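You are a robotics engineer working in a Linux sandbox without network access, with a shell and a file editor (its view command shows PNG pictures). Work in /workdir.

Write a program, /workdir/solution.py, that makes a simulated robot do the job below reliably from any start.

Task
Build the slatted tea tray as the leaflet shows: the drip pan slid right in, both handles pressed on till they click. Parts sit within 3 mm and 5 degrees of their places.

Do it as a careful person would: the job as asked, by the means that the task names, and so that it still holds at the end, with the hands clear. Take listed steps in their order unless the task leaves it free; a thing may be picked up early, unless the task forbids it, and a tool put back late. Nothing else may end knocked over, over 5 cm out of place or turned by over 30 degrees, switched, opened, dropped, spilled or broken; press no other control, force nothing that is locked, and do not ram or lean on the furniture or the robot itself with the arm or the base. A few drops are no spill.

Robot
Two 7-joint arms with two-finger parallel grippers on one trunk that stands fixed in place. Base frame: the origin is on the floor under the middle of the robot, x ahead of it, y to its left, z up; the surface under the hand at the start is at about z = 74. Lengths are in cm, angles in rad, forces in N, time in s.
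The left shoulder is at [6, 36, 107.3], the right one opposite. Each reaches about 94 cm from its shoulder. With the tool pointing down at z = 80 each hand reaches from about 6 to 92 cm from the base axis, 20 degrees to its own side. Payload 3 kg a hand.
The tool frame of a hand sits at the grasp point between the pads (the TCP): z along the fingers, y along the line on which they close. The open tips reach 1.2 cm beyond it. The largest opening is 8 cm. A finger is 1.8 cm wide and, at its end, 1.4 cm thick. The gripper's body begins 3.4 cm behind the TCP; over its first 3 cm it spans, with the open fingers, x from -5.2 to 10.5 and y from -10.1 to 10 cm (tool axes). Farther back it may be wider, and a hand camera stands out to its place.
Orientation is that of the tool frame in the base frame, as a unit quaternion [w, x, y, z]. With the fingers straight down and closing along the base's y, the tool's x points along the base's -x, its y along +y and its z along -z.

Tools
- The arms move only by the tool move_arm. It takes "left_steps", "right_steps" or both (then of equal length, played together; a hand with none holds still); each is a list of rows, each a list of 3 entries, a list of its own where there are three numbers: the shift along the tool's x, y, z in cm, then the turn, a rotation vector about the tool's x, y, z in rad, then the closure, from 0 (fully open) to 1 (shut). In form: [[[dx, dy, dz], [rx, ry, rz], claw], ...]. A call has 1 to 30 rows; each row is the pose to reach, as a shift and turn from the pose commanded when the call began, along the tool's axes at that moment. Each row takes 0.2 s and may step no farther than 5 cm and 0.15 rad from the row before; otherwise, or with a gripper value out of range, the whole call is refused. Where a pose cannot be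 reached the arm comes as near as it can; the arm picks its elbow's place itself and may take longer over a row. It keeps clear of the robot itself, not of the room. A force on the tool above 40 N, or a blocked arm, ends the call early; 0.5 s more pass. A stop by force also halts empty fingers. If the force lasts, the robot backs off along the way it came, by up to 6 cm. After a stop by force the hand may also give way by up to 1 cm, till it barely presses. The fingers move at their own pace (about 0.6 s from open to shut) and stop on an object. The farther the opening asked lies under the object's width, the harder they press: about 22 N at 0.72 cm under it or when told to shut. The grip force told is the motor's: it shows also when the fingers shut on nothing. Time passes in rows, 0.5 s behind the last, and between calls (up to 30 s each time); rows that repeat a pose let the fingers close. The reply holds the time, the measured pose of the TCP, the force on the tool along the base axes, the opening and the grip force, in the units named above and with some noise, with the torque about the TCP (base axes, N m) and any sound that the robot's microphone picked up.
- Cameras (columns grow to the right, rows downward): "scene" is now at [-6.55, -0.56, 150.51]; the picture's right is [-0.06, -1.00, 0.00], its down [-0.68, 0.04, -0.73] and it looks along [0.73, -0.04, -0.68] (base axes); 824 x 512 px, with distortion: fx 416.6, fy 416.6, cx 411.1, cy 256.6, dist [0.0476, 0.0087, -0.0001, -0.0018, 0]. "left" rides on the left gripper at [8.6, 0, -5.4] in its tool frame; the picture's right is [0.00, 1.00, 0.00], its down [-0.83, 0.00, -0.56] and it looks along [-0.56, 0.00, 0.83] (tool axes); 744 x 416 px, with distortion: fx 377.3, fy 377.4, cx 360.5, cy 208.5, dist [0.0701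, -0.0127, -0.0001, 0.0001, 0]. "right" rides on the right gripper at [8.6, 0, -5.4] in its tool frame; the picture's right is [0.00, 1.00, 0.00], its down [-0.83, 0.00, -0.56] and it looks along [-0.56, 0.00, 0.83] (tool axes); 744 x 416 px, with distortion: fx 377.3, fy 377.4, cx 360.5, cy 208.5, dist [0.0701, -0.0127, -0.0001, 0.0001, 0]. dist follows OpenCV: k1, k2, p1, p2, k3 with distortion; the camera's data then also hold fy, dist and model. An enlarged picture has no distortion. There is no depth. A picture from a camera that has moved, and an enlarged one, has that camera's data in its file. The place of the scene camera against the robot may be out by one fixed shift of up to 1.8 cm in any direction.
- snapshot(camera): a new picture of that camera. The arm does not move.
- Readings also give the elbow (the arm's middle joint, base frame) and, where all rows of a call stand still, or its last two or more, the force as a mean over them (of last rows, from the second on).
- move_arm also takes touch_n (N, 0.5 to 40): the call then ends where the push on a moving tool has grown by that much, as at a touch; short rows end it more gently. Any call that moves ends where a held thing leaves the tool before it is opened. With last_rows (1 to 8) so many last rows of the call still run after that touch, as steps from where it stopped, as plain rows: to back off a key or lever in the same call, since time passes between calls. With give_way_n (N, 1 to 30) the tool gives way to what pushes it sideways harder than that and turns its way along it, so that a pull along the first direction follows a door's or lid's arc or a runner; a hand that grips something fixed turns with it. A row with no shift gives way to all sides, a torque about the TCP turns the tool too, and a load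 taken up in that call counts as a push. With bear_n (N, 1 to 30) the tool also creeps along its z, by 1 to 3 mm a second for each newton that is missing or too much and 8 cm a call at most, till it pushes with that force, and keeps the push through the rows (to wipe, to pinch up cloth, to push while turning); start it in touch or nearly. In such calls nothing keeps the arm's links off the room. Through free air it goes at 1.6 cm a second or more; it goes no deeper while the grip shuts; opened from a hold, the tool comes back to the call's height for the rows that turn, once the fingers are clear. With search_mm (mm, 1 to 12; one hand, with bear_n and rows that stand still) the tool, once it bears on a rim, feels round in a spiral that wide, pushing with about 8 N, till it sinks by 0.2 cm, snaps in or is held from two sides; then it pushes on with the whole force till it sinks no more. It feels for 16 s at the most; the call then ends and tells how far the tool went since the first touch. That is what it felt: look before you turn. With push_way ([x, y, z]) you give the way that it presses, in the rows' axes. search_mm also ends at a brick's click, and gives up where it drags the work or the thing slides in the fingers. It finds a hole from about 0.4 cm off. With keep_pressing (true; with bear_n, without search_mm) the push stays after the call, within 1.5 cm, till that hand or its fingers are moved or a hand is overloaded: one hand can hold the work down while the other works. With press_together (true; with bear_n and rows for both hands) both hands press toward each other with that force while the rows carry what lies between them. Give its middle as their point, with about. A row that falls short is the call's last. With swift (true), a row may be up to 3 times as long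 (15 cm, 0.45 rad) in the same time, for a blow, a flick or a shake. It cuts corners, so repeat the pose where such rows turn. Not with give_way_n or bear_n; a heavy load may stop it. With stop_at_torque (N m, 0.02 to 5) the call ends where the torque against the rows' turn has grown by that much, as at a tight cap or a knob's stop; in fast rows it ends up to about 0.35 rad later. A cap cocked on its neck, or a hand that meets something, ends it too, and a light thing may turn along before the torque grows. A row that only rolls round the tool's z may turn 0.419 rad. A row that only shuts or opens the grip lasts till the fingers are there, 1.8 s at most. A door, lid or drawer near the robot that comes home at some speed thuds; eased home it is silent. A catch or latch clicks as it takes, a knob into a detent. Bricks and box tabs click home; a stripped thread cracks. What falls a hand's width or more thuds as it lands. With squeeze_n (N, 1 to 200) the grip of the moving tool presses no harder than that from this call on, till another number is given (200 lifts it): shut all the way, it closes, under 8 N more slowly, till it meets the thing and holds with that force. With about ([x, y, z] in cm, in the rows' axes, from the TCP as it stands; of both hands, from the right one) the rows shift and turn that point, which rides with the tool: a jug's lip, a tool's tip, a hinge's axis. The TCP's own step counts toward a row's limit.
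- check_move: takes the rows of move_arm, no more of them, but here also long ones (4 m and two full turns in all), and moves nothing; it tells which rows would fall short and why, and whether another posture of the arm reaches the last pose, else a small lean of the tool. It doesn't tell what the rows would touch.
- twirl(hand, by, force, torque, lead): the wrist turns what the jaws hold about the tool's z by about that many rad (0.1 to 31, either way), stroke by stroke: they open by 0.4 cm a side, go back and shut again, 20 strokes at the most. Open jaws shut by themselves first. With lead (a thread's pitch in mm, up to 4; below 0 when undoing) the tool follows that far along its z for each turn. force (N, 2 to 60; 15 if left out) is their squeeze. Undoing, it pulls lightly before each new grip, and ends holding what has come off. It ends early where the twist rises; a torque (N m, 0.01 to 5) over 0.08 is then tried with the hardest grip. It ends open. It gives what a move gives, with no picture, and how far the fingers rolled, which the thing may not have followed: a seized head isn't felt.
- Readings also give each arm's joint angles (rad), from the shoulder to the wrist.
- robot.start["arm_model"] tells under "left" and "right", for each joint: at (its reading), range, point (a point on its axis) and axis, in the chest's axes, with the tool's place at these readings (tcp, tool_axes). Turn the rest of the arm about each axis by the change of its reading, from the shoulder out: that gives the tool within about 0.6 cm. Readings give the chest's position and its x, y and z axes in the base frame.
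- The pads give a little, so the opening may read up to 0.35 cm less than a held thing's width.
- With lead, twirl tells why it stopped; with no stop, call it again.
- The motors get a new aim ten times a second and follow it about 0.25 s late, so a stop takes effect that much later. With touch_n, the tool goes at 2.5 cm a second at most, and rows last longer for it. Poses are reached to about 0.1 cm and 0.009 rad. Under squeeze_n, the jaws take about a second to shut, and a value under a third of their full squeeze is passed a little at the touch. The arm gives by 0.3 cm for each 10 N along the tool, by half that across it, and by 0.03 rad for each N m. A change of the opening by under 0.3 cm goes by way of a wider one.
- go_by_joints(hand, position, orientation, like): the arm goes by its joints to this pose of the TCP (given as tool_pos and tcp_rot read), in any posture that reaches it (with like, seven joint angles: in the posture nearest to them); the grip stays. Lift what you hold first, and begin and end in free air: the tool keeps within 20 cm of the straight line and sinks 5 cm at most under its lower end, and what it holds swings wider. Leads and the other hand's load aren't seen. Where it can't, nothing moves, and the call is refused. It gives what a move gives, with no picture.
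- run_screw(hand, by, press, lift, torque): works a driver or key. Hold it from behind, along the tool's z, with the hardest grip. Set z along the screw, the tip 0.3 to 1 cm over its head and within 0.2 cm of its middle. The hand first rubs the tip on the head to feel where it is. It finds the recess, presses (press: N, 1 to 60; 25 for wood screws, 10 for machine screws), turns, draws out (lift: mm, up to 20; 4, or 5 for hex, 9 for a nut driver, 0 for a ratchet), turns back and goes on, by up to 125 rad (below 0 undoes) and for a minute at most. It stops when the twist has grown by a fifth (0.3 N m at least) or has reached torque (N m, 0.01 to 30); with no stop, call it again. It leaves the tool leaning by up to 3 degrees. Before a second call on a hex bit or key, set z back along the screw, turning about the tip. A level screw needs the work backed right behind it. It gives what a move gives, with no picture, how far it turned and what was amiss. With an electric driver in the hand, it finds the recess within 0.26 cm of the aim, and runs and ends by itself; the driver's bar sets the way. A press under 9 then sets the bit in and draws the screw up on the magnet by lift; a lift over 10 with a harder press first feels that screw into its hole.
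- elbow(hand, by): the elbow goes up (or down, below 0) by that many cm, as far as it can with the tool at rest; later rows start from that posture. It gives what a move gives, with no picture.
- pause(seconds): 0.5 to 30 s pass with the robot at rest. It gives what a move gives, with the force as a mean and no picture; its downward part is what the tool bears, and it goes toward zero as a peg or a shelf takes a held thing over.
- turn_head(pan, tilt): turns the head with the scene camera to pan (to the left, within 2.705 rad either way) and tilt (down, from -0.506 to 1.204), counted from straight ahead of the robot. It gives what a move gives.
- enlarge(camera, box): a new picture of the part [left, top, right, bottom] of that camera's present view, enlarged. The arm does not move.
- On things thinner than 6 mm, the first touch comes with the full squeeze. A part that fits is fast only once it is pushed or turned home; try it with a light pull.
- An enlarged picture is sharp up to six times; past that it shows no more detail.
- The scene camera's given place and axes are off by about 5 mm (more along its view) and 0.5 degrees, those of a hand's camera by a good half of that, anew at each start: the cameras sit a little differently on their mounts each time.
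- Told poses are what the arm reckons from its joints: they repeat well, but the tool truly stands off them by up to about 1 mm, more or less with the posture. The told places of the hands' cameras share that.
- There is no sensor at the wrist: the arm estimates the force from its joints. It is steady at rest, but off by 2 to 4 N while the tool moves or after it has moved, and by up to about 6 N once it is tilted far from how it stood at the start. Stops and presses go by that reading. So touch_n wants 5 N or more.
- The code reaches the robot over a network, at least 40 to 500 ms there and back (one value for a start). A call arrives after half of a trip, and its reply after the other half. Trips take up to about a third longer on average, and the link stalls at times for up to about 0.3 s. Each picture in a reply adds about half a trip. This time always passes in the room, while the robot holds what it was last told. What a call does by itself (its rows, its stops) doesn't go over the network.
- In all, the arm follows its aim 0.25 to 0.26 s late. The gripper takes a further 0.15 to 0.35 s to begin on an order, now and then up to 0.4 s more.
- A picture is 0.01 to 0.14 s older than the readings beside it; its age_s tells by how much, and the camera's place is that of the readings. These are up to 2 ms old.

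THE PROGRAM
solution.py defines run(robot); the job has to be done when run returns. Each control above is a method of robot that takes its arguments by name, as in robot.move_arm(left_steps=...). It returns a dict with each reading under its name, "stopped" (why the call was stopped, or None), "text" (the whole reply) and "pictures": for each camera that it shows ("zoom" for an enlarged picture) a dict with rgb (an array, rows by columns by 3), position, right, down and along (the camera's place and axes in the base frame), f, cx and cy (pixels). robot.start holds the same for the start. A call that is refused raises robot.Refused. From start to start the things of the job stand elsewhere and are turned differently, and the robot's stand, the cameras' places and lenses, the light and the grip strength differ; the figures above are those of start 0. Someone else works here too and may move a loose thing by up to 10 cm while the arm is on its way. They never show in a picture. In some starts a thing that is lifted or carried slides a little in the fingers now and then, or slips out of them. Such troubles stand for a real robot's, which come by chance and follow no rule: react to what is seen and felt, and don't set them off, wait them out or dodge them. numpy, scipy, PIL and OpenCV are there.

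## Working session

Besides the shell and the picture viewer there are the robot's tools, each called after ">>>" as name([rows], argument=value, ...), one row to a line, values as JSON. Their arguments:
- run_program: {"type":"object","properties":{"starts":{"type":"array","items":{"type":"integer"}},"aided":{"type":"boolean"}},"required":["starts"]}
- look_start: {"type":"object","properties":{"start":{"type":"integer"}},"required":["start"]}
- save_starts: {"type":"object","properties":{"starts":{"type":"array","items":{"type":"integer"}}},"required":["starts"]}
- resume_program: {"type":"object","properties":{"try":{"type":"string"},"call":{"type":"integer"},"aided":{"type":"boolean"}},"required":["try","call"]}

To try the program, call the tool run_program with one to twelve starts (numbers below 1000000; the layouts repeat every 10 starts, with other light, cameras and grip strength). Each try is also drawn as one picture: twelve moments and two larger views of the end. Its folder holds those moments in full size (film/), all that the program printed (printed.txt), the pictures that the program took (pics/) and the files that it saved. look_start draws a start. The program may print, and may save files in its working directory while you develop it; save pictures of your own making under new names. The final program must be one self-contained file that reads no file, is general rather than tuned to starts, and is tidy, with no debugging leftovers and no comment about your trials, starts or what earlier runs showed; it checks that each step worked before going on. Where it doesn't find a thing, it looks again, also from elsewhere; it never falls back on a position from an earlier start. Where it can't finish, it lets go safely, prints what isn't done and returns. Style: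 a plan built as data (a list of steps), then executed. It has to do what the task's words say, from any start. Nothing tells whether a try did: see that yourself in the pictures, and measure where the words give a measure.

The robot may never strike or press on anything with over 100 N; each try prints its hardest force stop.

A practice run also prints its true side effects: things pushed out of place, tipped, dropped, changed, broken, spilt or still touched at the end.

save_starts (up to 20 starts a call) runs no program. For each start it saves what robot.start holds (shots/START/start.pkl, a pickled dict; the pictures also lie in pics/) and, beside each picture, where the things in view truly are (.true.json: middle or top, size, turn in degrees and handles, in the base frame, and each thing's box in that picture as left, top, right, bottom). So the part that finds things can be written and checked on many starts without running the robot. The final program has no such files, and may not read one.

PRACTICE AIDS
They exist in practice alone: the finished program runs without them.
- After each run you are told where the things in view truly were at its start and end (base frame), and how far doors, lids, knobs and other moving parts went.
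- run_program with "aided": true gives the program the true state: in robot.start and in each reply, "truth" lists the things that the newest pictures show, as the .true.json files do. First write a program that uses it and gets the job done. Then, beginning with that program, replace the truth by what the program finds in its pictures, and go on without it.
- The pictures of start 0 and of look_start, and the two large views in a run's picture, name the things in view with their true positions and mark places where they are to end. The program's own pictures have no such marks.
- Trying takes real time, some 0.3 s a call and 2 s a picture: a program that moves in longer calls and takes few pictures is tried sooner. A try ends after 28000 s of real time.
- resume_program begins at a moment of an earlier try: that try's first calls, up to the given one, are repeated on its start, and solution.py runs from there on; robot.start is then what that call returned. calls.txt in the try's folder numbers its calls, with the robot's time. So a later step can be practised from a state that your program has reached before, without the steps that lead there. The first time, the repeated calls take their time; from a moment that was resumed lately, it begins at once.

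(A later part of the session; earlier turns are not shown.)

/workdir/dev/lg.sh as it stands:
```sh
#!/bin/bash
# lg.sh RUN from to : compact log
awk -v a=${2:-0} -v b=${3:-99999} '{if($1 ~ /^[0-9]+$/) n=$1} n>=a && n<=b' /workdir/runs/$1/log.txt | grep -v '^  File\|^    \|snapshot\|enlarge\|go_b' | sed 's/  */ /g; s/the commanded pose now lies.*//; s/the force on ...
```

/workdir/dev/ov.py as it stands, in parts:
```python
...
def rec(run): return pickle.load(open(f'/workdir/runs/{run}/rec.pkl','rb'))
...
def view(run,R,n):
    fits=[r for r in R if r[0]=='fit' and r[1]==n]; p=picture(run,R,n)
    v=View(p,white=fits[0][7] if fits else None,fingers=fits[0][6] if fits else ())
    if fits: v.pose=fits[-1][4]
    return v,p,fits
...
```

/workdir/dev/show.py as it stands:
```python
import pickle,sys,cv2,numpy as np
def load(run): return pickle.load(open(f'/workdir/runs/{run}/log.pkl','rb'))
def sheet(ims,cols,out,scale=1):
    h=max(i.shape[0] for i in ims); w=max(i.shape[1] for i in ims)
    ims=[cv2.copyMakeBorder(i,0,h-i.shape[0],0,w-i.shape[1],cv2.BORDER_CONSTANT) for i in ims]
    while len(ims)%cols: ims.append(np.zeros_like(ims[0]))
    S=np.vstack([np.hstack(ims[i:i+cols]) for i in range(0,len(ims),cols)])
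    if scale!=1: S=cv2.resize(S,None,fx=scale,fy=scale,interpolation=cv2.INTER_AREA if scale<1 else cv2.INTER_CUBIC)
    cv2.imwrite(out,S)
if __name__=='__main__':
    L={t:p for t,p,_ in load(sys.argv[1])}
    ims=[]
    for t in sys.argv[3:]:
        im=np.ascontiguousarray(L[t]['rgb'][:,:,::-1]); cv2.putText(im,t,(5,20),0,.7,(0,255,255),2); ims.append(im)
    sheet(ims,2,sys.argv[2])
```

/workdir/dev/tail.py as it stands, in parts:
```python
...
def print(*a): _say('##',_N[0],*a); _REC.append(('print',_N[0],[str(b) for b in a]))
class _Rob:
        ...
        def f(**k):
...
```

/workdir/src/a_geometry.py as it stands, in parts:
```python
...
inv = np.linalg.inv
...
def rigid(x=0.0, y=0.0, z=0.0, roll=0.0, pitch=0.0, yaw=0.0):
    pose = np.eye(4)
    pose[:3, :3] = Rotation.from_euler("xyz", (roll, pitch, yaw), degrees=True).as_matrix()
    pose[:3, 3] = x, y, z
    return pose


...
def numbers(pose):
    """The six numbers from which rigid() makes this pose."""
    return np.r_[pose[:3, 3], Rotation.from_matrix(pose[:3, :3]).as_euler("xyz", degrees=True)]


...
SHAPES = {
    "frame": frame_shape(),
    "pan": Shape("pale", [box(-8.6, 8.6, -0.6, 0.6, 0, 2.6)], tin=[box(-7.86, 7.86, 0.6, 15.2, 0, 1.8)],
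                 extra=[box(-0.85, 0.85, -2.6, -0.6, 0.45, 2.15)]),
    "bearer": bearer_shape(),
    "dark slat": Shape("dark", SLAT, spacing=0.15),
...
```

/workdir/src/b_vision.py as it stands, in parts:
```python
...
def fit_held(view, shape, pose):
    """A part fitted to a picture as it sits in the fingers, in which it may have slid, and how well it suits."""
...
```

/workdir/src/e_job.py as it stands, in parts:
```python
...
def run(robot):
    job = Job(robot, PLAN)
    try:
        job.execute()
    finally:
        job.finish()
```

View /workdir/pics/a.png

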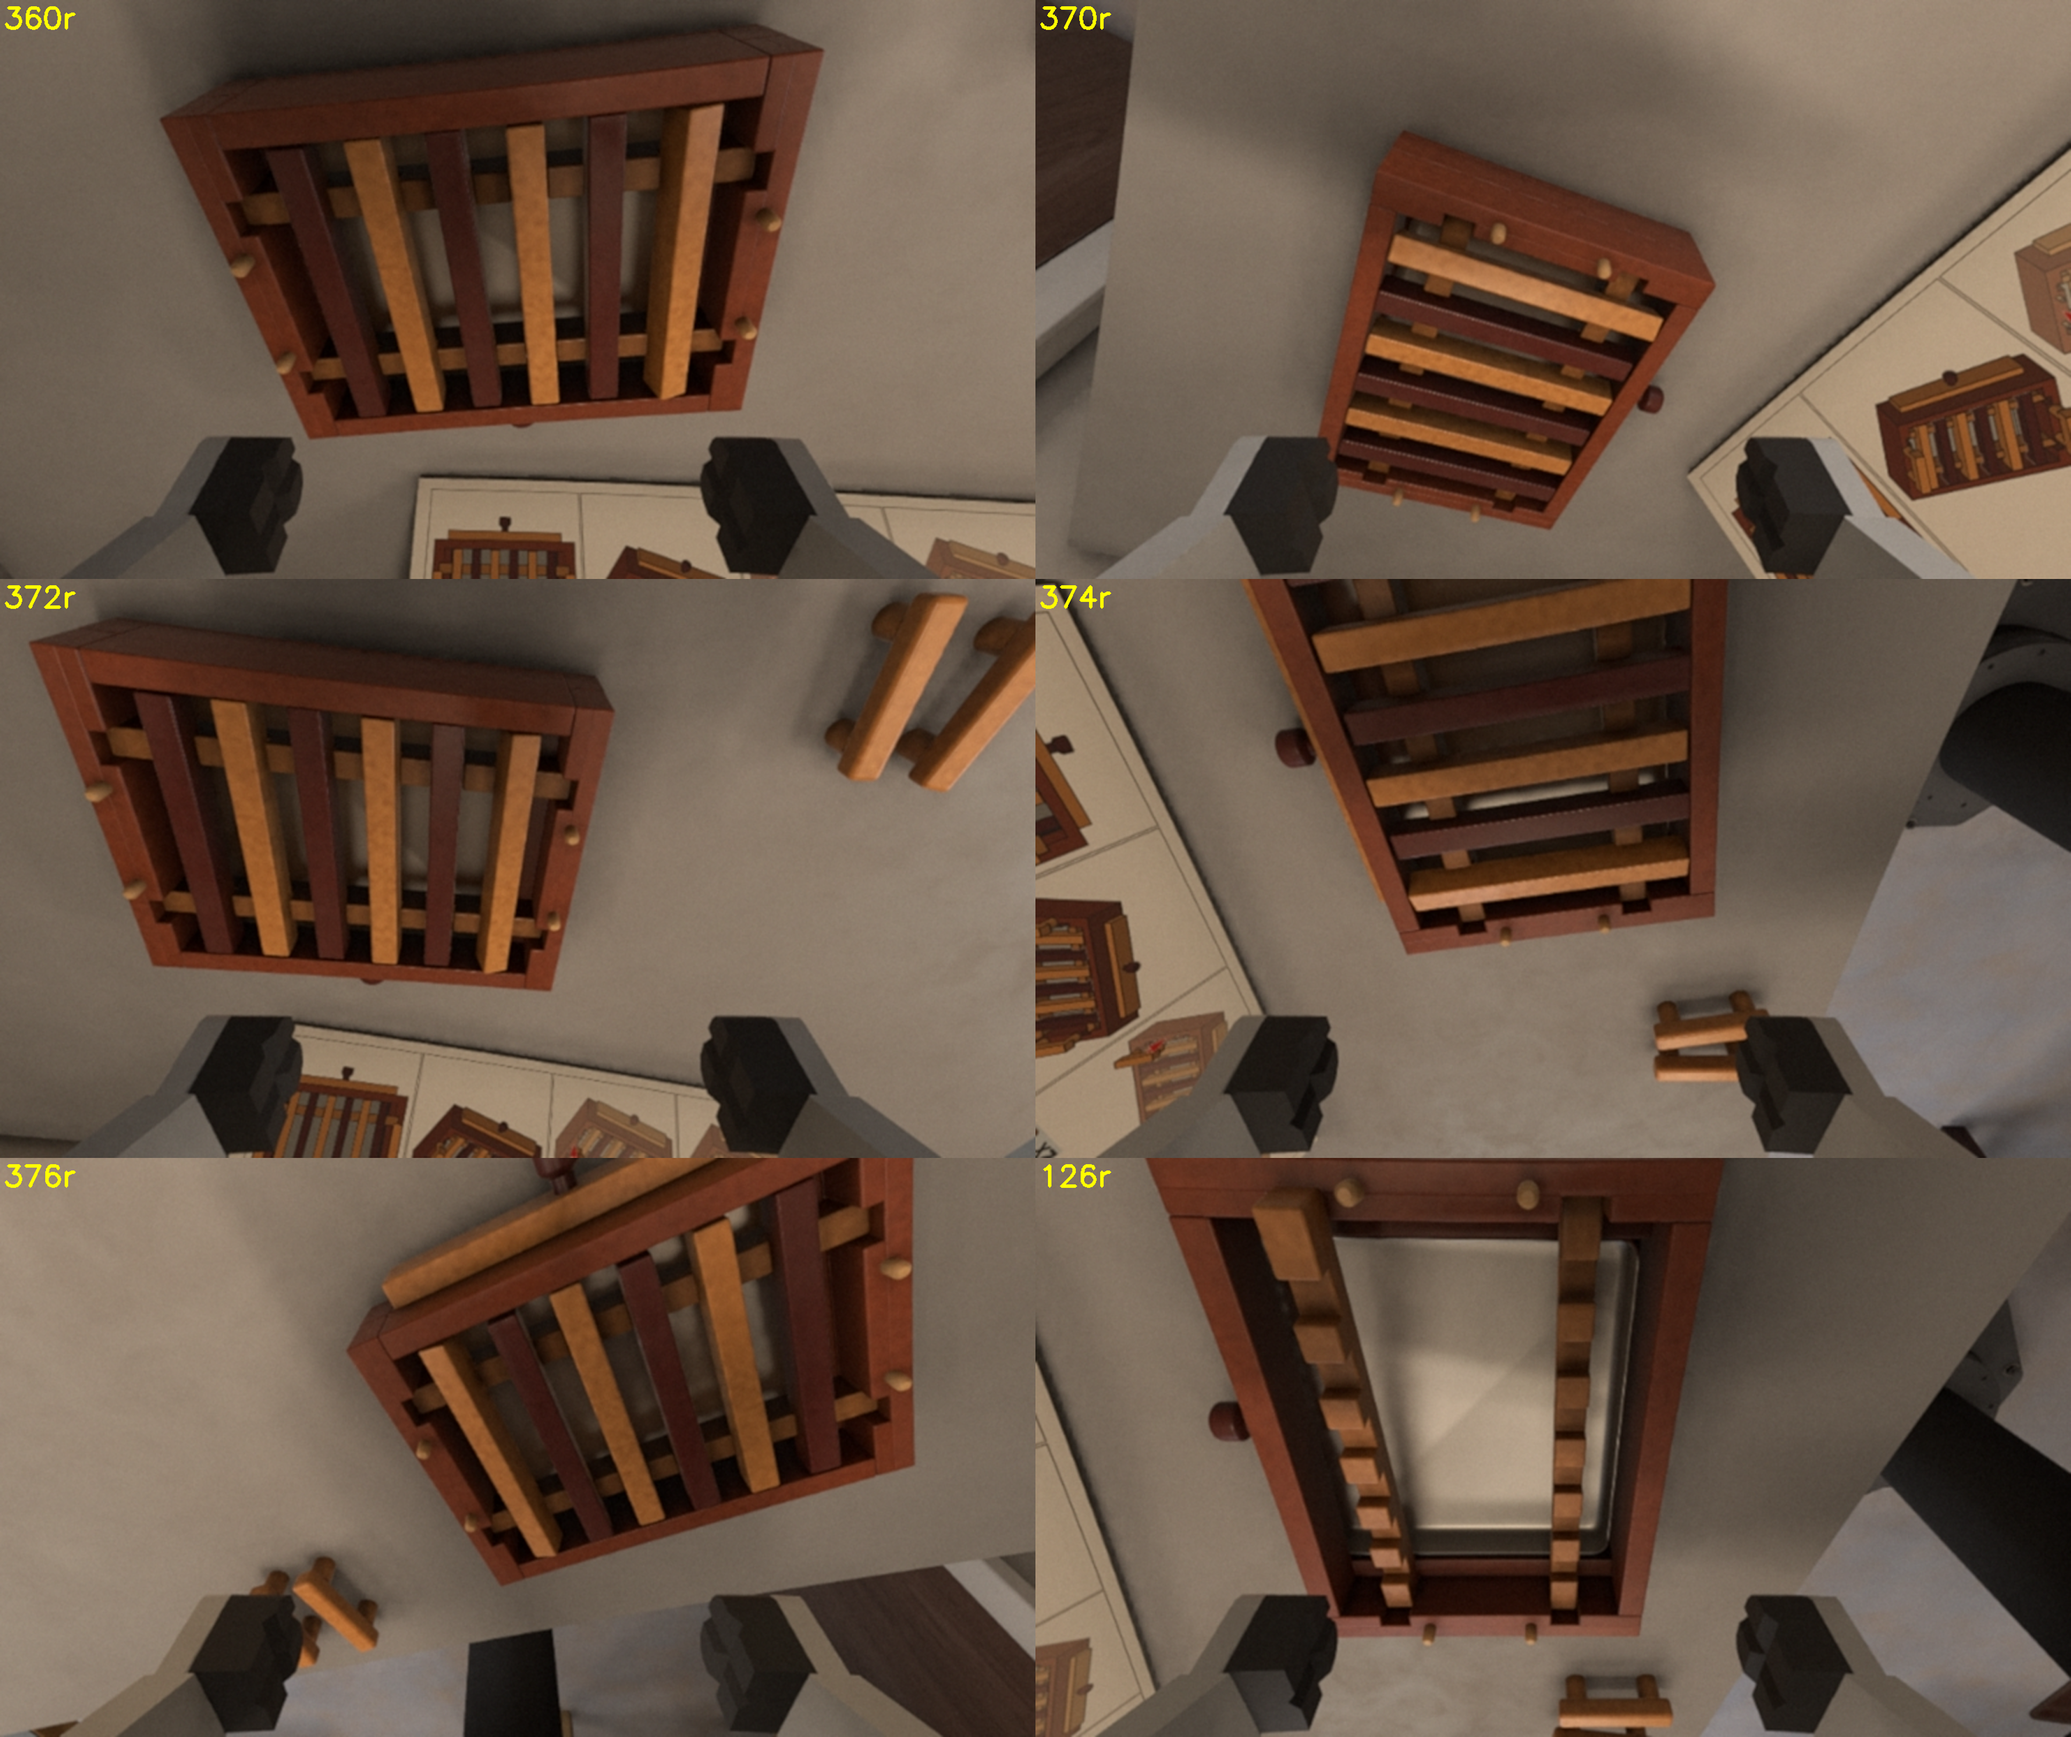

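```bash
cd /workdir && ls runs/015_start45 old; grep -n "SLAT_TIPS\|\"dark slat\": bar" runs/0{08,10,12,15}_start*/solution.py 2>/dev/null | cut -c1-160 | awk -F: '!s[$3]++' | head; cat dev/x_slat.py; cat dev/res.py
```

```text
old:
src_012

runs/015_start45:
calls.txt
film
film.png
log.txt
pics
printed.txt
rec.pkl
solution.py
runs/008_start0/solution.py:748:    "dark slat": bar_grips(0.7, 1.3),

def _job(robot,done):
    job=Job(robot,PLAN); job.level=74.13; job.scene_shift=(0.523663388448798, -0.07343036894759375, -2.5138343579801132)
    job.right.mount=np.array([[0.9999958640371978, -0.0020666330065667623, 0.0020002341149097046, -0.03826090299390443], [0.002065059829060398, 0.9999975570976922, 0.0007882426975463503, 0.09643738990001632], [-0.0020018582369091035, -0.0007841088342844579, 0.999997688865797, 0.07048045374694947], [0.0, 0.0, 0.0, 1.0]]); job.left.mount=rigid(*[-0.14, 0.12, 0.41, -0.01, 0.17, -0.24])
    job.frame=Part('frame',np.array([[0.3450942830045322, 0.9385680240864741, 0.0, 75.42618804206265], [-0.9385680240864741, 0.34509428300453227, 0.0, -26.685243682116937], [0.0, 0.0, 1.0, 74.13], [0.0, 0.0, 0.0, 1.0]])); job.done=PLAN[:done]; job.checked=job.frame.pose
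    job.right.white,job.left.white=[np.array(w,np.float32) for w in [[0.030405521392822266, 0.06266307830810547], [0.07106661796569824, 0.07360982894897461]]]
    return job

def _run(robot):
    job=_job(robot,3); job.survey(); arm=job.right
    seat,held=job.bring(PLAN[4],rigid(x=-1.0,z=5.5)); flip=turn_between(seat,job.frame.pose@PLAN[4].seat)>90
    held=rigid(*held[:2,3],1.9); print('held',numbers(held),flip)
    for step in (PLAN[4],PLAN[3],PLAN[8]):
        seat=job.frame.pose@step.seat@rigid(yaw=180*flip)
        def at(x,y,z,pitch=0.0): return seat@rigid(x,y,z)@tilted((-6.7,0,0),pitch=pitch)@held
        arm.move(at(0.25,0,3.6,-3.5),at(0.25,0,2.1,-3.5),pace=1.0)
        arm.move(at(0.25,0,1.2,-3.5),at(-0.12,0,1.2,-3.5),at(-0.06,0,1.05),pace=0.15)
        out=[]
        for y in (0,.07,-.07,.14,-.14,.21,-.21,.28,-.28,0):
            arm.move(at(-0.06,y,1.05),pace=0.15); a=numbers(inv(at(0,0,0))@arm.pose)
            s=arm.feel(at(-0.06,y,0.15),pace=0.12,touch_n=6.0); b=numbers(inv(at(0,0,0))@arm.pose)
            out.append('%.2f(%.2f):%s%.2f F%.0f'%(y,a[1],'S' if s else '',b[2],arm.reading('force')[2]))
            arm.move(at(-0.06,y,1.05),pace=0.3)
        print(step.name,*out,sep=' | ') if 0 else print(step.name,' | '.join(out))
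        arm.move(at(0,0,3.6),pace=0.6); v=arm.look(); p,m=fit_held(v,SHAPES['dark slat'],arm.pose@inv(held)); job.locate_frame(v,0.8,[(p,SHAPES['dark slat'].boxes)])
        print('held now',numbers(held@inv(arm.pose)@p),numbers(job.frame.pose))
# python3 dev/res.py RUN call > header for a resumed job: _job(robot)
import sys,re,pickle,numpy as np
run,n=sys.argv[1],int(sys.argv[2]);L=open(f'/workdir/runs/{run}/log.txt').read()
b=[l for l in L.split('\n') if 'bearings' in l][-1];v=[[float(x) for x in m.split()] for m in re.findall(r'\[([^\]]*)\]',b)]
R=pickle.load(open(f'/workdir/runs/{run}/rec.pkl','rb'));S=[r for r in R if r[0]=='state' and r[1]<=n][-1][2]
fr=[r for r in R if r[0]=='fit' and r[2]=='frame' and r[1]<=n][-1][3]
print(f'''
def _job(robot,done):
    job=Job(robot,PLAN); job.level={float(S['level'])}; job.scene_shift={tuple(map(float,S['shift']))}
    job.right.mount=np.array({S['mount'].tolist()}); job.left.mount=rigid(*{v[1]})
    job.frame=Part('frame',np.array({fr.tolist()})); job.done=PLAN[:done]; job.checked=job.frame.pose
    job.right.white,job.left.white=[np.array(w,np.float32) for w in {[w.tolist() for w in S['whites']]}]
    return job
''')
```

```bash
cd /workdir && dev/lg.sh 018_start51 308 334 170; dev/lg.sh 018_start58 143 204 170 | grep -v "^ fit 1[4-9][0-9] frame"
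```

```text
308 r move 25 [ 74.19 -16.28 85.4 -0.09 0.13 20.62] w 1.19 F [-0.7, 0.3, -1.1] t 625.4 
 fit 309 pale slat [ 74.15 -16.27 83.31 -0.11 -0.17 20.62] [0.87 0.39 0.03] 117
## 309 moving: held [-0.03 0.03 0.01 -0.02 -0.3 0. ] 0.8678452372550964
 fit 309 frame [ 77.42 -22.37 74.17 0. 0. 110.1 ] [0.94 0.98 1. ] 277
310 r move 4 [ 75.13 -15.8 82.33 0.1 -3.39 20.05] w 1.19 F [-0.4, 0.2, 0.5] t 627.3 
311 r move 13 [ 74.8 -15.91 81.05 0.01 -0.58 20.15] w 1.19 F [-3.4, -1.1, 3.0] t 630.6 
312 r move 1 [ 75.02 -15.82 80.98 0.02 0.11 20.04] w 1.19 F [-3.6, -2.1, 2.2] t 631.4 
313 r move 7 {'touch_n': 6.0} [ 74.97 -15.82 80.8 0. 0. 20.04] w 1.19 F [-1.1, -0.1, 0.2] t 633.3 stopped in row 6 (right hand): TOUCH; 
314 r move 1 [ 75.04 -15.9 80.89 0. 0. 20.04] w 1.19 F [-0.5, 1.3, -0.5] t 634.2 
315 r move 1 [ 75.02 -15.95 80.92 0.11 -0.02 19.92] w 1.19 F [-0.6, 2.3, 0.8] t 635.0 
316 r move 7 {'touch_n': 6.0} [ 75.01 -16. 80.89 0.02 0.11 19.92] w 1.19 F [-1.0, 1.2, 1.4] t 636.6 stopped in row 5 (right hand): TOUCH; 
317 r move 1 [ 75.06 -15.99 80.9 0.02 0.11 19.92] w 1.19 F [-2.8, 0.6, 1.6] t 637.5 
318 r move 2 [ 75. -15.85 80.9 0. 0. 20.04] w 1.19 F [-0.1, -0.7, 1.2] t 638.6 
319 r move 7 {'touch_n': 6.0} [ 74.99 -15.82 80.52 0.05 -0.36 19.92] w 1.19 F [-0.5, -0.4, 1.5] t 640.9 stopped in row 7 (right hand): TOUCH; 
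320 r move 2 [ 74.98 -15.77 80.89 -0.19 0.27 20.39] w 1.19 F [-0.2, -0.4, -0.7] t 642.0 
321 r move 3 [ 75.08 -16.03 80.88 0.08 0.45 20.04] w 1.19 F [-2.5, 2.4, -0.6] t 643.2 
322 r move 7 {'touch_n': 6.0} [ 75.1 -16.04 80.59 -0.02 -0.11 20.04] w 1.19 F [-0.3, 1.0, -0.7] t 645.5 stopped in row 7 (right hand): TOUCH; 
323 r move 2 [ 75.07 -16.14 80.92 0.15 0.21 20.17] w 1.19 F [-1.0, 2.9, -0.6] t 646.6 
324 r move 4 [ 75.03 -15.85 80.89 -0.07 0.25 20.51] w 1.19 F [1.8, -2.3, 0.1] t 648.2 
325 r move 7 {'touch_n': 6.0} [ 75.02 -15.72 80.61 0.04 0.23 20.39] w 1.19 F [-1.0, -1.0, 0.6] t 649.9 stopped in row 5 (right hand): TOUCH; 
326 r move 2 [ 74.87 -15.69 80.93 -0.09 0.13 20.04] w 1.19 F [2.0, -2.3, -2.4] t 651.0 
327 r move 4 [ 75. -16. 80.92 -0.04 -0.23 19.7 ] w 1.19 F [-1.6, 2.2, 1.2] t 652.4 
328 r move 7 {'touch_n': 6.0} [ 75.12 -16.08 80.55 -0.04 -0.23 19.7 ] w 1.19 F [-3.9, 1.7, 4.8] t 654.5 
329 r move 3 [ 75.04 -16.28 80.84 0.09 -0.13 20.15] w 1.19 F [-2.7, 2.0, -0.6] t 655.8 
330 r move 5 [ 74.98 -15.72 80.93 -0.25 -0.07 20.39] w 1.19 F [0.5, -3.1, 0.2] t 657.5 
331 r move 7 {'touch_n': 6.0} [ 74.92 -15.68 80.56 -0.13 -0.09 20.28] w 1.19 F [-0.8, -2.2, 1.8] t 659.5 stopped in row 7 (right hand): TOUCH; 
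332 r move 2 [ 74.86 -15.47 80.89 -0.07 0.25 19.92] w 1.19 F [0.4, -2.7, -1.2] t 660.5 
## 332 pale slat in notch 6: it does not go into its notches
333 r move 26 [ 65.55 11.1 77.29 0.03 -0.11 149.98] w 1.19 F [0.6, -1.3, -0.5] t 667.1 
334 r move 4 {'touch_n': 10.0} [ 65.5 11.15 76.44 -0.06 0.22 149.98] w 1.19 F [-2.0, -0.3, 3.8] t 668.5 
143 r move 5 {'touch_n': 10.0} [ 71.54 -4.32 76.25 -0.07 0.09 -74.89] w 2.57 F [1.2, -2.1, -0.2] t 285.2 
144 r move 1 [ 71.54 -4.33 76.25 -0.07 0.09 -74.89] w 1.19 F [1.0, -2.2, -0.1] t 286.4 
145 r move 21 [ 71.83 -6.91 83.74 0.19 0.13 -67.98] w 0.0 F [0.4, -1.5, -1.9] t 288.7 stopped in row 9 (right hand): the held thing left the tool; the commanded pose is n
## 145 dark slat in notch 1: the part slipped out of the fingers
146 r move 1 [ 71.86 -6.86 83.68 0.12 0.22 -68.49] w 0.81 F [0.1, -1.5, -0.2] t 289.9 
147 r move 4 [ 71.83 -6.87 87.68 0.13 0.22 -68.4 ] w 0.81 F [0.2, -3.5, -1.2] t 291.2 
148 r move 10 [ 64.95 -24.99 96.04 0.23 -0.23 0.23] w 0.81 F [1.2, 0.1, -2.3] t 293.8 
 survey real 468 cpu 43 frame [ 75.98 -23.99 90.52] pale s[61,17,136] dark s[86,8,159] pale s[66,7,175] dark s[82,0,3] pale s[69,20,93] dark s[71,-4,106] handle[64,-3,34]
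## 150 moving the dark slat with the right hand
152 r move 13 [ 71.3 -4.43 83.53 -0.17 9.94 -74.1 ] w 2.59 F [1.5, -4.2, 0.0] t 304.4 
 fit 153 dark slat [ 71.51 -4.22 74.17 0. 0. 104.93] [0.96 0.97 0.79] 328
 sides {'dark slat': 1.92, 90: 1.37}
154 r move 2 [ 71.58 -4.49 78.65 0.2 10.13 -74.8 ] w 2.59 F [-0.8, -3.9, 0.0] t 306.3 
155 r move 5 {'touch_n': 10.0} [ 71.58 -4.36 76.98 0.23 10.03 -75.31] w 2.59 F [0.7, -2.3, -1.1] t 308.1 stopped in row 5 (right hand): TOUCH; 
## 155 dark slat in notch 1: the right hand did not get there (stopped in row 5 (right hand): TOUCH; 
156 r move 1 [ 71.58 -4.36 76.99 0.23 10.03 -75.31] w 3.4 F [1.4, -1.0, -2.4] t 309.3 
157 r move 4 [ 71.75 -5.07 80.85 0.14 9.96 -75.31] w 3.4 F [1.2, -1.1, -2.0] t 310.6 
158 r move 14 [ 65.13 -25.03 96.02 0. 0.23 0.34] w 3.4 F [0.3, -1.6, -2.0] t 314.0 
 survey real 495 cpu 46 frame [ 75.98 -23.98 90.51] pale s[61,17,136] dark s[86,8,159] pale s[66,7,175] dark s[74,-5,106] pale s[69,20,93] dark s[82,0,3] handle[64,-3,34]
## 160 moving the dark slat with the right hand
162 r move 11 [ 74.41 -4.77 83.29 -0.14 0.18 -74.15] w 2.59 F [2.5, -2.7, -0.5] t 323.7 
 fit 163 dark slat [ 74.63 -4.95 74.17 0. 0. -75.11] [0.98 0.92 0.36] 329
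 sides {'dark slat': 1.9, 90: 1.25}
164 r move 2 [ 74.61 -5.01 78.26 0.07 -0.09 -75.05] w 2.59 F [0.8, -2.1, -1.5] t 325.5 
165 r move 5 {'touch_n': 10.0} [ 74.64 -4.99 75.75 0.07 -0.09 -75.05] w 2.59 F [-0.4, -2.3, -1.4] t 327.1 
166 r move 1 [ 74.64 -5. 75.75 0.07 -0.09 -75.05] w 1.24 F [-1.1, -2.7, -1.8] t 328.2 
167 r move 5 [ 71.51 -2.53 76.72 -0.21 0.14 -60.26] w 1.24 F [1.5, -1.0, -1.1] t 329.8 
168 r move 4 {'touch_n': 10.0} [ 71.53 -2.5 75.76 -0.06 0.1 -60.26] w 1.24 F [-0.3, -0.9, -0.5] t 331.2 
169 r move 1 [ 71.53 -2.5 75.75 -0.06 0.1 -60.26] w 2.62 F [-0.7, -0.8, -2.0] t 332.3 
170 r move 12 [ 65.01 -25. 95.94 -0.11 -0.11 0.23] w 2.62 F [2.3, -0.2, -2.4] t 335.5 
 survey real 524 cpu 49 frame [ 75.98 -23.99 90.53] pale s[61,17,136] dark s[86,8,159] pale s[66,7,175] dark s[82,0,3] dark s[71,-2,120] pale s[69,20,93] handle[64,-3,34]
174 r move 9 [ 71.21 -2.35 83.74 0.14 0.21 -59.59] w 2.62 F [0.6, -0.8, 0.4] t 344.4 
 fit 175 dark slat [ 71.46 -2.5 74.17 0. 0. 119.58] [0.96 0.95 0.51] 329
 sides {'dark slat': 1.91, 90: 1.36}
176 r move 2 [ 71.42 -2.56 78.84 -0.2 -0.12 -60.51] w 2.62 F [2.6, -2.0, -0.7] t 346.0 
177 r move 5 {'touch_n': 10.0} [ 71.47 -2.51 76.34 -0.04 -0.16 -60.41] w 2.62 F [1.1, -2.0, 0.4] t 347.6 
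178 r move 1 [ 71.48 -2.52 76.35 -0.2 -0.12 -60.41] w 1.19 F [1.0, -2.2, 1.1] t 348.8 
179 r move 18 [ 75.01 -31. 85.35 0.11 -0.23 0.69] w 1.19 F [-0.8, -0.8, -4.6] t 353.1 
 fit 180 dark slat [ 75.1 -31.03 83.21 0.12 -0.2 0.51] [0.91 0.72 0.41] 123
## 180 moving: held [ 0.08 -0.04 -0.04 0. 0.03 -0.17] 0.9057723879814148
181 r move 4 [ 75.95 -30.89 82.35 -0.01 -3.55 0.23] w 1.19 F [1.0, -4.8, -2.2] t 354.7 
182 r move 13 [ 75.73 -30.87 80.87 -0.12 -0.23 0.57] w 1.19 F [1.4, -2.8, -0.3] t 357.9 
183 r move 1 [ 75.73 -30.86 80.88 -0.12 -0.23 0.57] w 1.19 F [1.4, -2.7, -0.6] t 358.6 
184 r move 7 {'touch_n': 6.0} [ 75.81 -30.91 80.43 -0.11 -0.11 0.34] w 1.19 F [0.1, -3.2, 3.9] t 360.6 
185 r move 3 [ 75.71 -30.77 80.83 0. 0.23 0.57] w 1.19 F [2.2, -0.7, -2.7] t 361.8 
186 r move 1 [ 75.82 -30.72 80.82 -0.11 0.23 0.57] w 1.19 F [1.4, -1.1, -2.0] t 362.6 
187 r move 7 {'touch_n': 6.0} [ 75.86 -30.79 80.52 -0.11 0.23 0.57] w 1.19 F [0.7, -3.8, -0.4] t 364.6 stopped in row 7 (right hand): TOUCH; 
188 r move 2 [ 75.63 -30.61 80.92 0.23 -0.34 0.46] w 1.19 F [1.0, -2.5, -2.5] t 365.8 
189 r move 2 [ 75.71 -30.89 80.91 0.23 -0.34 0.34] w 1.19 F [1.0, -0.4, -1.4] t 366.8 
190 r move 7 {'touch_n': 6.0} [ 75.76 -30.83 80.48 0.23 -0. 0.11] w 1.19 F [2.2, -0.3, -0.9] t 368.7 stopped in row 7 (right hand): TOUCH; 
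191 r move 2 [ 75.74 -31.08 81.01 -0.23 0. 0.46] w 1.19 F [0.9, -0.6, -0.5] t 369.6 
192 r move 3 [ 75.77 -30.64 80.96 -0.11 0.11 0.23] w 1.19 F [0.4, -3.8, 0.8] t 370.8 
193 r move 7 {'touch_n': 6.0} [ 75.78 -30.72 80.53 -0.11 0. 0.46] w 1.19 F [0.2, -2.1, 1.0] t 373.0 stopped in row 7 (right hand): TOUCH; 
194 r move 2 [ 75.72 -30.5 80.95 -0.11 0. 0.46] w 1.19 F [3.1, -2.4, 0.6] t 373.9 
195 r move 4 [ 75.72 -31.04 80.89 -0.11 0. 0.46] w 1.19 F [0.5, -0.1, 1.0] t 375.3 
196 r move 7 {'touch_n': 6.0} [ 75.82 -31. 80.63 -0.11 0.12 0.46] w 1.19 F [0.1, -1.0, 0.5] t 377.4 stopped in row 7 (right hand): TOUCH; 
197 r move 2 [ 75.66 -31.12 80.95 0.46 -0. 0.46] w 1.19 F [1.7, -2.0, -1.3] t 378.4 
198 r move 5 [ 75.78 -30.5 80.9 0.34 -0. 0.34] w 1.19 F [0.4, -3.1, -1.2] t 379.9 
199 r move 7 {'touch_n': 6.0} [ 75.74 -30.5 80.66 -0. -0.23 0.34] w 1.19 F [2.3, -2.7, -1.0] t 381.7 stopped in row 6 (right hand): TOUCH; 
200 r move 1 [ 75.75 -30.46 80.89 0. 0.23 0.34] w 1.19 F [1.8, -2.1, -2.1] t 382.5 
201 r move 5 [ 75.73 -31.19 80.87 0.12 0.23 0.34] w 1.19 F [1.6, -2.3, -1.5] t 384.1 
202 r move 7 {'touch_n': 6.0} [ 75.77 -31.16 80.63 0. 0.11 0.34] w 1.19 F [1.5, -2.1, -0.6] t 385.9 stopped in row 6 (right hand): TOUCH; 
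203 r move 1 [ 75.76 -31.15 80.94 0. 0.23 0.34] w 1.19 F [0.0, -2.9, -0.4] t 386.7 
## 203 dark slat in notch 1: it does not go into its notches
204 r move 17 [ 61.02 -26.56 77.22 0.23 -0.11 -74.79] w 1.19 F [0.6, -1.4, 0.1] t 391.0 
```

```bash
cd /workdir && for r in 008_start0 $(ls runs | grep -E "^01[0-5]" | awk -F_ '!s[$1]++'); do echo $r $(grep -h "\"dark slat\": bar\|^KNOB_SIDE" runs/$r/solution.py | tr '\n' ' ' | cut -c1-150); done; grep -n -A22 "def lay_in" runs/015_start45/solution.py | cut -c1-170; cat runs/017_start45/printed.txt | cut -c1-330
```

```text
008_start0 KNOB_SIDE, FRAME_TOLL = 2.2, 1.2 "dark slat": bar_grips(0.7, 1.3), "dark slat": bar_grips(0.7, 1.3, (2.0, 4.0, 5.5), LEANS),
010_start1 KNOB_SIDE, FRAME_TOLL = 2.2, 1.2 "dark slat": bar_grips(0.7, 1.3), "dark slat": bar_grips(0.7, 1.3, (2.0, 4.0, 5.5), LEANS),
011_start11 KNOB_SIDE, FRAME_TOLL = 2.2, 1.2 "dark slat": bar_grips(0.7, 1.3), "dark slat": bar_grips(0.7, 1.3, (2.0, 4.0, 5.5), LEANS),
012_start20 KNOB_SIDE, FRAME_TOLL = 2.2, 1.2 "dark slat": bar_grips(0.7, 1.3), "dark slat": bar_grips(0.7, 1.3, (2.0, 4.0, 5.5), LEANS),
013_start30 KNOB_SIDE, FRAME_TOLL = 2.2, 1.2 "dark slat": bar_grips(0.7, 1.3),
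014_start30 KNOB_SIDE, FRAME_TOLL = 2.2, 1.2 "dark slat": bar_grips(0.7, 1.3),
015_start40 KNOB_SIDE, FRAME_TOLL = 2.2, 1.2 "dark slat": bar_grips(0.7, 1.3),
1434:    def lay_in(self, step):
1435-        """A slat is let go between the walls and jogged by the loose fingers till it drops into its notches."""
1436-        arm = self.right
1437-        self.stand_frame([FRAME_ROOM, FINGER_ROOM], self.laying_costs)
1438-        seat, held = self.bring(step, rigid(x=-1.0, z=5.5))
1439-
1440-        def at(x, y, z, pitch=0.0):
1441-            return seat @ rigid(x, y, SLAT_HEIGHT + z) @ tilted((-6.7, 0, 0), pitch=pitch) @ held
1442-
1443-        arm.move(at(0.25, 0, 2.0, -3.5), at(0.25, 0, 0.5, -3.5), pace=1.0)
1444-        arm.move(at(0.25, 0, -0.4, -3.5), at(-0.12, 0, -0.4, -3.5), at(-0.12, 0, -0.55), pace=0.15)
1445-        arm.open(1.65)
1446-        arm.move(*(at(-0.12, y, -0.5) for y in (0.4, -0.4, 0.5, -0.5, 0.0)), pace=0.25)
1447-
1448-    def press_on(self, step):
1449-        """A handle is felt onto its dowels and pressed till it clicks."""
1450-        arm = self.right
1451-        self.stand_frame([FRAME_ROOM, FINGER_ROOM], self.laying_costs)
1452-        seat, held = self.bring(step, rigid(x=-1.0, z=4.5))
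1453-        arm.move(raised(seat, 2.5) @ held, raised(seat, 1.4) @ held, pace=0.6)
1454-        arm.play([arm.aim], bear_n=20.0, search_mm=4.0)
1455-        arm.open(2.6)
1456-
26 held [ 0.07 -0.11  1.9   0.    0.    0.  ] False
58 dark slat in notch 3 0.00(-0.00):0.16 F-1 | 0.07(0.07):0.16 F-1 | -0.07(-0.05):0.18 F-0 | 0.14(0.16):0.17 F-1 | -0.14(-0.13):0.13 F-1 | 0.21(0.17):0.16 F0 | -0.21(-0.21):S0.71 F-1 | 0.28(0.29):0.21 F0 | -0.28(-0.19):S0.73 F0 | 0.00(-0.01):0.16 F-1
60 held now [ 0.05 -0.05 -0.06  0.03 -0.32  0.07] [ 75.39 -26.63  74.13   0.     0.   -69.83]
92 dark slat in notch 1 0.00(-0.00):0.11 F-1 | 0.07(0.05):0.15 F-1 | -0.07(-0.05):0.19 F-0 | 0.14(0.13):S0.92 F-0 | -0.14(-0.16):0.14 F0 | 0.21(0.17):S0.89 F-1 | -0.21(-0.26):0.16 F0 | 0.28(0.25):S0.89 F-1 | -0.28(-0.30):S0.64 F1 | 0.00(-0.02):S0.91 F-0
94 held now [ 0.03 -0.03 -0.07  0.01  0.22  0.02] [ 75.39 -26.74  74.13   0.     0.   -69.87]
126 pale slat in notch 6 0.00(-0.03):S0.89 F-1 | 0.07(0.07):S0.88 F-1 | -0.07(-0.05):S0.90 F-0 | 0.14(0.19):0.14 F-2 | -0.14(-0.14):S0.89 F-0 | 0.21(0.16):0.22 F0 | -0.21(-0.17):S0.91 F-1 | 0.28(0.29):0.14 F-0 | -0.28(-0.28):S0.91 F0 | 0.00(0.04):S0.91 F-0
128 held now [-0.01 -0.06 -0.02  0.01 -0.17 -0.07] [ 75.35 -26.64  74.13   0.     0.   -69.96]
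```

```bash
cd /workdir && grep -n "fit 3[0-9][0-9] frame" runs/018_start51/log.txt | head -8 | cut -c1-120; dev/lg.sh 018_start51 343 353 150; python3 dev/ov.py 018_start51 309 0.9 1
```

```text
446:   fit 309 frame [ 77.42 -22.37  74.17   0.     0.   110.1 ] [0.94 0.98 1.  ] 277
492:   fit 348 frame [ 77.47 -22.13  74.17   0.     0.   109.35] [0.92 0.94 0.97] 278
504:   fit 358 frame [ 77.45 -22.11  74.17   0.     0.   109.32] [0.92 0.84 0.83] 665
518:   fit 365 frame [ 77.4  -22.13  74.17   0.     0.   109.41] [0.92 0.99 0.98] 172
525:   fit 371 frame [ 77.46 -22.14  74.17   0.     0.   109.83] [0.84 0.82 0.79] 582
539:   fit 378 frame [ 77.53 -22.14  74.17   0.     0.   109.55] [0.91 0.85 0.96] 216
546:   fit 384 frame [ 77.58 -22.09  74.17   0.     0.   109.43] [0.96 0.78 0.8 ] 547
 fit 343 pale slat [ 65.39 11.26 74.17 0. 0. 150.14] [0.96 0.98 0.73] 307
 sides {'pale slat': 1.94, 90: 1.35}
344 r move 2 [ 65.41 11.28 78.9 -0.03 0.11 149.98] w 2.57 F [-0.8, -0.3, -0.6] t 691.0 
345 r move 5 {'touch_n': 10.0} [ 65.37 11.3 76.25 -0.03 0.11 149.98] w 2.57 F [0.2, -0.9, 0.2] t 692.8 
346 r move 1 [ 65.36 11.3 76.25 -0.03 0.11 149.98] w 1.19 F [-0.4, -0.6, 0.3] t 694.0 
347 r move 25 [ 74.42 -16.12 85.31 -0.09 0.13 19.58] w 1.19 F [-0.1, 0.8, 0.0] t 699.8 
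 fit 348 pale slat [ 74.51 -16.02 83.28 -0.12 -0.28 19.71] [1. 0.49 0.34] 118
## 348 moving: held [ 0.13 0.07 0.07 -0.03 -0.42 0.13] 0.99857497215271
 fit 348 frame [ 77.47 -22.13 74.17 0. 0. 109.35] [0.92 0.94 0.97] 278
349 r move 4 [ 75.16 -15.55 82.32 0.1 -3.51 19.24] w 1.19 F [-1.0, 0.0, 0.8] t 701.6 
350 r move 13 [ 74.95 -15.69 80.89 0. 0. 19.23] w 1.19 F [0.0, -1.0, 0.8] t 705.0 
351 r move 1 [ 75.03 -15.7 80.84 -0.11 0.02 19.23] w 1.19 F [-0.7, -1.0, 0.5] t 705.9 
352 r move 7 {'touch_n': 6.0} [ 75. -15.72 80.14 -0.09 0.13 19.23] w 1.19 F [-1.0, 0.0, 1.4] t 707.9 
## 352 moving: entered at 0.04
353 r move 4 [ 75.02 -15.72 80.73 -0.11 0.02 19.23] w 1.19 F [-1.6, -0.5, -1.0] t 709.4 
```

View /workdir/pics/a.png

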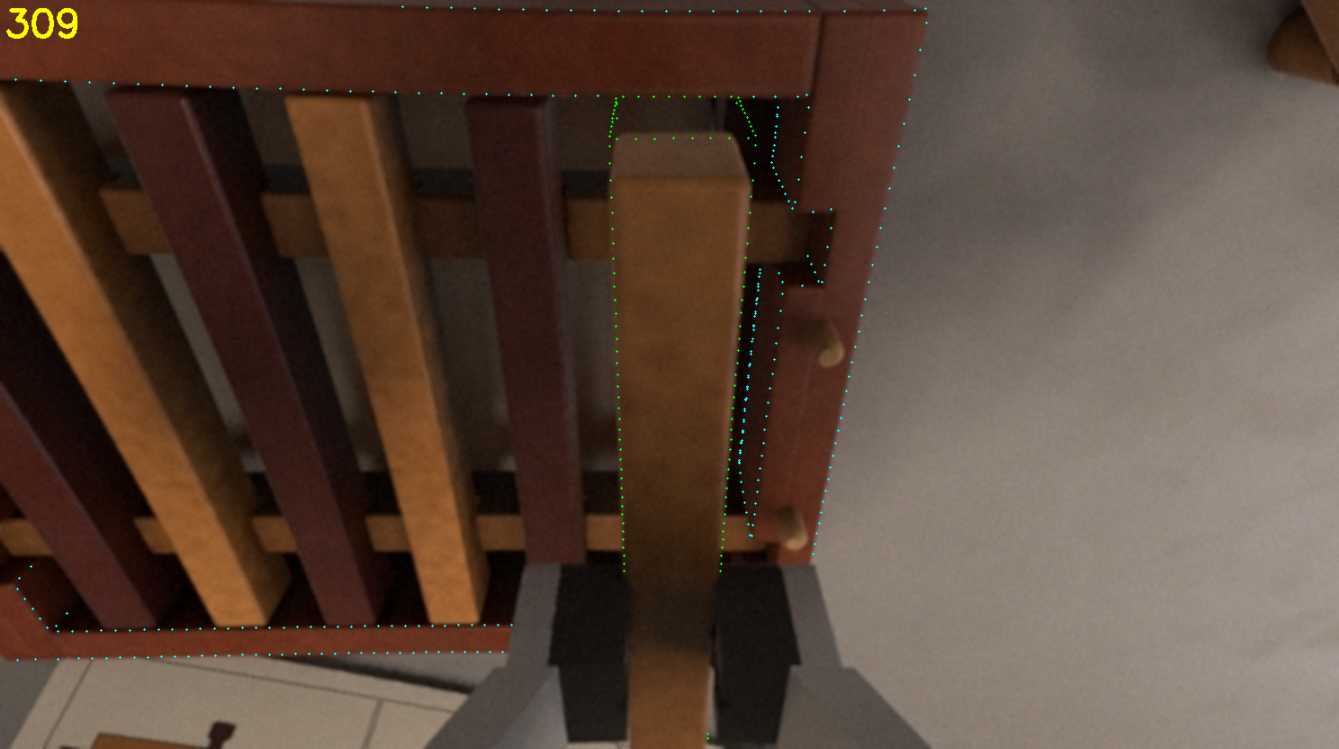

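```bash
cd /workdir && cat dev/t_held.py; cat > dev/t_held2.py <<'E'
# re-fit all held parts of some runs with the present fit_held; print those that differ from the logged fit or from no slide
import sys,re; sys.path.insert(0,'dev')
from ov import *
from multiprocessing import Pool
def one(run):
    R=rec(run); out=[]
    for r in R:
        if r[0]=='print' and r[2][0]=='moving: held':
            n=r[1]; v,p,fits=view(run,R,n); f=[f for f in fits if f[2]!='frame'][0]
            old=np.array([float(x) for x in r[2][1].strip('[]').split()]); exp=f[3]@inv(rigid(*old))
            import time; t=time.process_time(); pose,m=fit_held(v,SHAPES[f[2]],exp); new=numbers(inv(exp)@pose)
            out.append((run[4:],n,f[2],old,float(r[2][2]) if len(r[2])>2 else 0,new,m,time.process_time()-t))
    return out
if __name__=='__main__':
    A=sum(Pool(4).map(one,[r.split('/')[-1] for a in sys.argv[1:] for r in sorted(glob.glob('runs/'+a+'*'))]),[])
    for a in A:
        if np.abs(a[3][:3]).max()>.2 or np.abs(a[5][:3]).max()>.2 or np.abs(a[5][3:]).max()>1.2 or a[6]<.75: print(*a[:4],round(a[4],2),'->',a[5],round(a[6],2))
    for k in SHAPES:
        B=[a for a in A if a[2]==k]
        if B: print(k,len(B),'median',np.median([a[5] for a in B],0),'mad',1.5*np.median(np.abs([a[5] for a in B]-np.median([a[5] for a in B],0)),0),'merit',np.percentile([a[6] for a in B],[0,10,50]),'t %.2f'%np.mean([a[7] for a in B]))
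E
nproc; python3 dev/t_held2.py 018
```

```text
# held handles: refit and draw
import sys; sys.path.insert(0,'dev')
from ov import *
import re
L="012_start20:294 012_start20:308 012_start23:259 012_start23:272 012_start28:280 012_start28:293 015_start40:306 015_start40:319 015_start44:296 015_start44:309 015_start45:293 015_start45:306".split()
ims=[]
for t in L:
    run,n=t.split(':');n=int(n);R=rec(run);v,p,fits=view(run,R,n);hand=v.fingers[0][0]
    nom=hand@rigid(z=-2.9); pose,m=fit_held(v,SHAPES['handle'],nom); print(t,numbers(inv(nom)@pose),round(float(m),2))
    im=cv2.resize((255*(p['rgb'][:,:,::-1]/255.)**.7).astype(np.uint8),None,fx=3,fy=3,interpolation=cv2.INTER_CUBIC)
    for u,w in Edges(v,SHAPES['handle'],inv(v.pose)@pose,()).pixels: cv2.circle(im,(int(3*u+1.5),int(3*w+1.5)),1,(0,255,0),-1)
    c=int(v.centre[0]*3);ims.append(im[570:1080,c-160:c+160])
sheet(ims[::2]+ims[9:10]+ims[7:8],4,'/workdir/pics/a.png',1.0)
2
start52 210 dark slat [-0.2  -0.09  0.04  0.08 -0.21 -0.01] 0.97 -> [-0.2  -0.09  0.04  0.08 -0.22 -0.01] 0.97
start53 277 pale slat [ 0.02 -0.   -0.23  0.04  5.09 -0.27] 0.88 -> [ 0.    0.02 -0.19  0.3   5.52 -0.16] 0.93
start53 323 handle [-0.16 -0.02  0.14  0.02 -0.2   0.01] 0.79 -> [-0.86 -0.03  0.1  -0.05 -0.44  0.01] 0.78
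start56 135 dark slat [-0.23  0.06  0.02  0.1   0.37 -0.15] 0.98 -> [-0.23  0.06  0.02  0.11  0.37 -0.15] 0.98
start56 167 dark slat [-0.02  0.1  -0.22 -0.09  0.11  0.23] 0.95 -> [-0.02  0.1  -0.22 -0.09  0.19  0.22] 0.96
start56 282 handle [-0.14  0.09  0.2  -0.12  0.28  0.  ] 0.81 -> [-0.14  0.09  0.2  -0.12  0.27  0.  ] 0.81
start58 379 handle [-0.14 -0.01 -0.09  0.03 -0.09 -0.06] 0.89 -> [-0.01 -0.01 -0.32  0.    0.11 -0.09] 0.89
start59 119 dark slat [-0.24  0.09 -0.07 -0.03  0.5   0.15] 0.92 -> [-0.24  0.09 -0.07 -0.03  0.5   0.14] 0.92
pan 8 median [-0.   -0.    0.04  0.   -0.16 -0.03] mad [0.   0.05 0.06 0.02 0.12 0.11] merit [1. 1. 1.] t 0.01
bearer 17 median [ 0.04  0.02  0.06 -0.   -0.22 -0.04] mad [0.04 0.06 0.09 0.12 0.24 0.15] merit [0.83 0.85 0.88] t 0.15
dark slat 25 median [-0.12  0.01 -0.09  0.01 -0.25 -0.  ] mad [0.1  0.07 0.08 0.05 0.4  0.19] merit [0.9  0.92 0.96] t 0.02
pale slat 26 median [ 0.02  0.03 -0.01 -0.03 -0.31  0.02] mad [0.06 0.07 0.06 0.07 0.28 0.2 ] merit [0.84 0.93 0.98] t 0.03
handle 14 median [-0.1   0.04  0.15 -0.03 -0.16 -0.06] mad [0.04 0.07 0.04 0.09 0.2  0.11] merit [0.78 0.82 0.87] t 0.14
```

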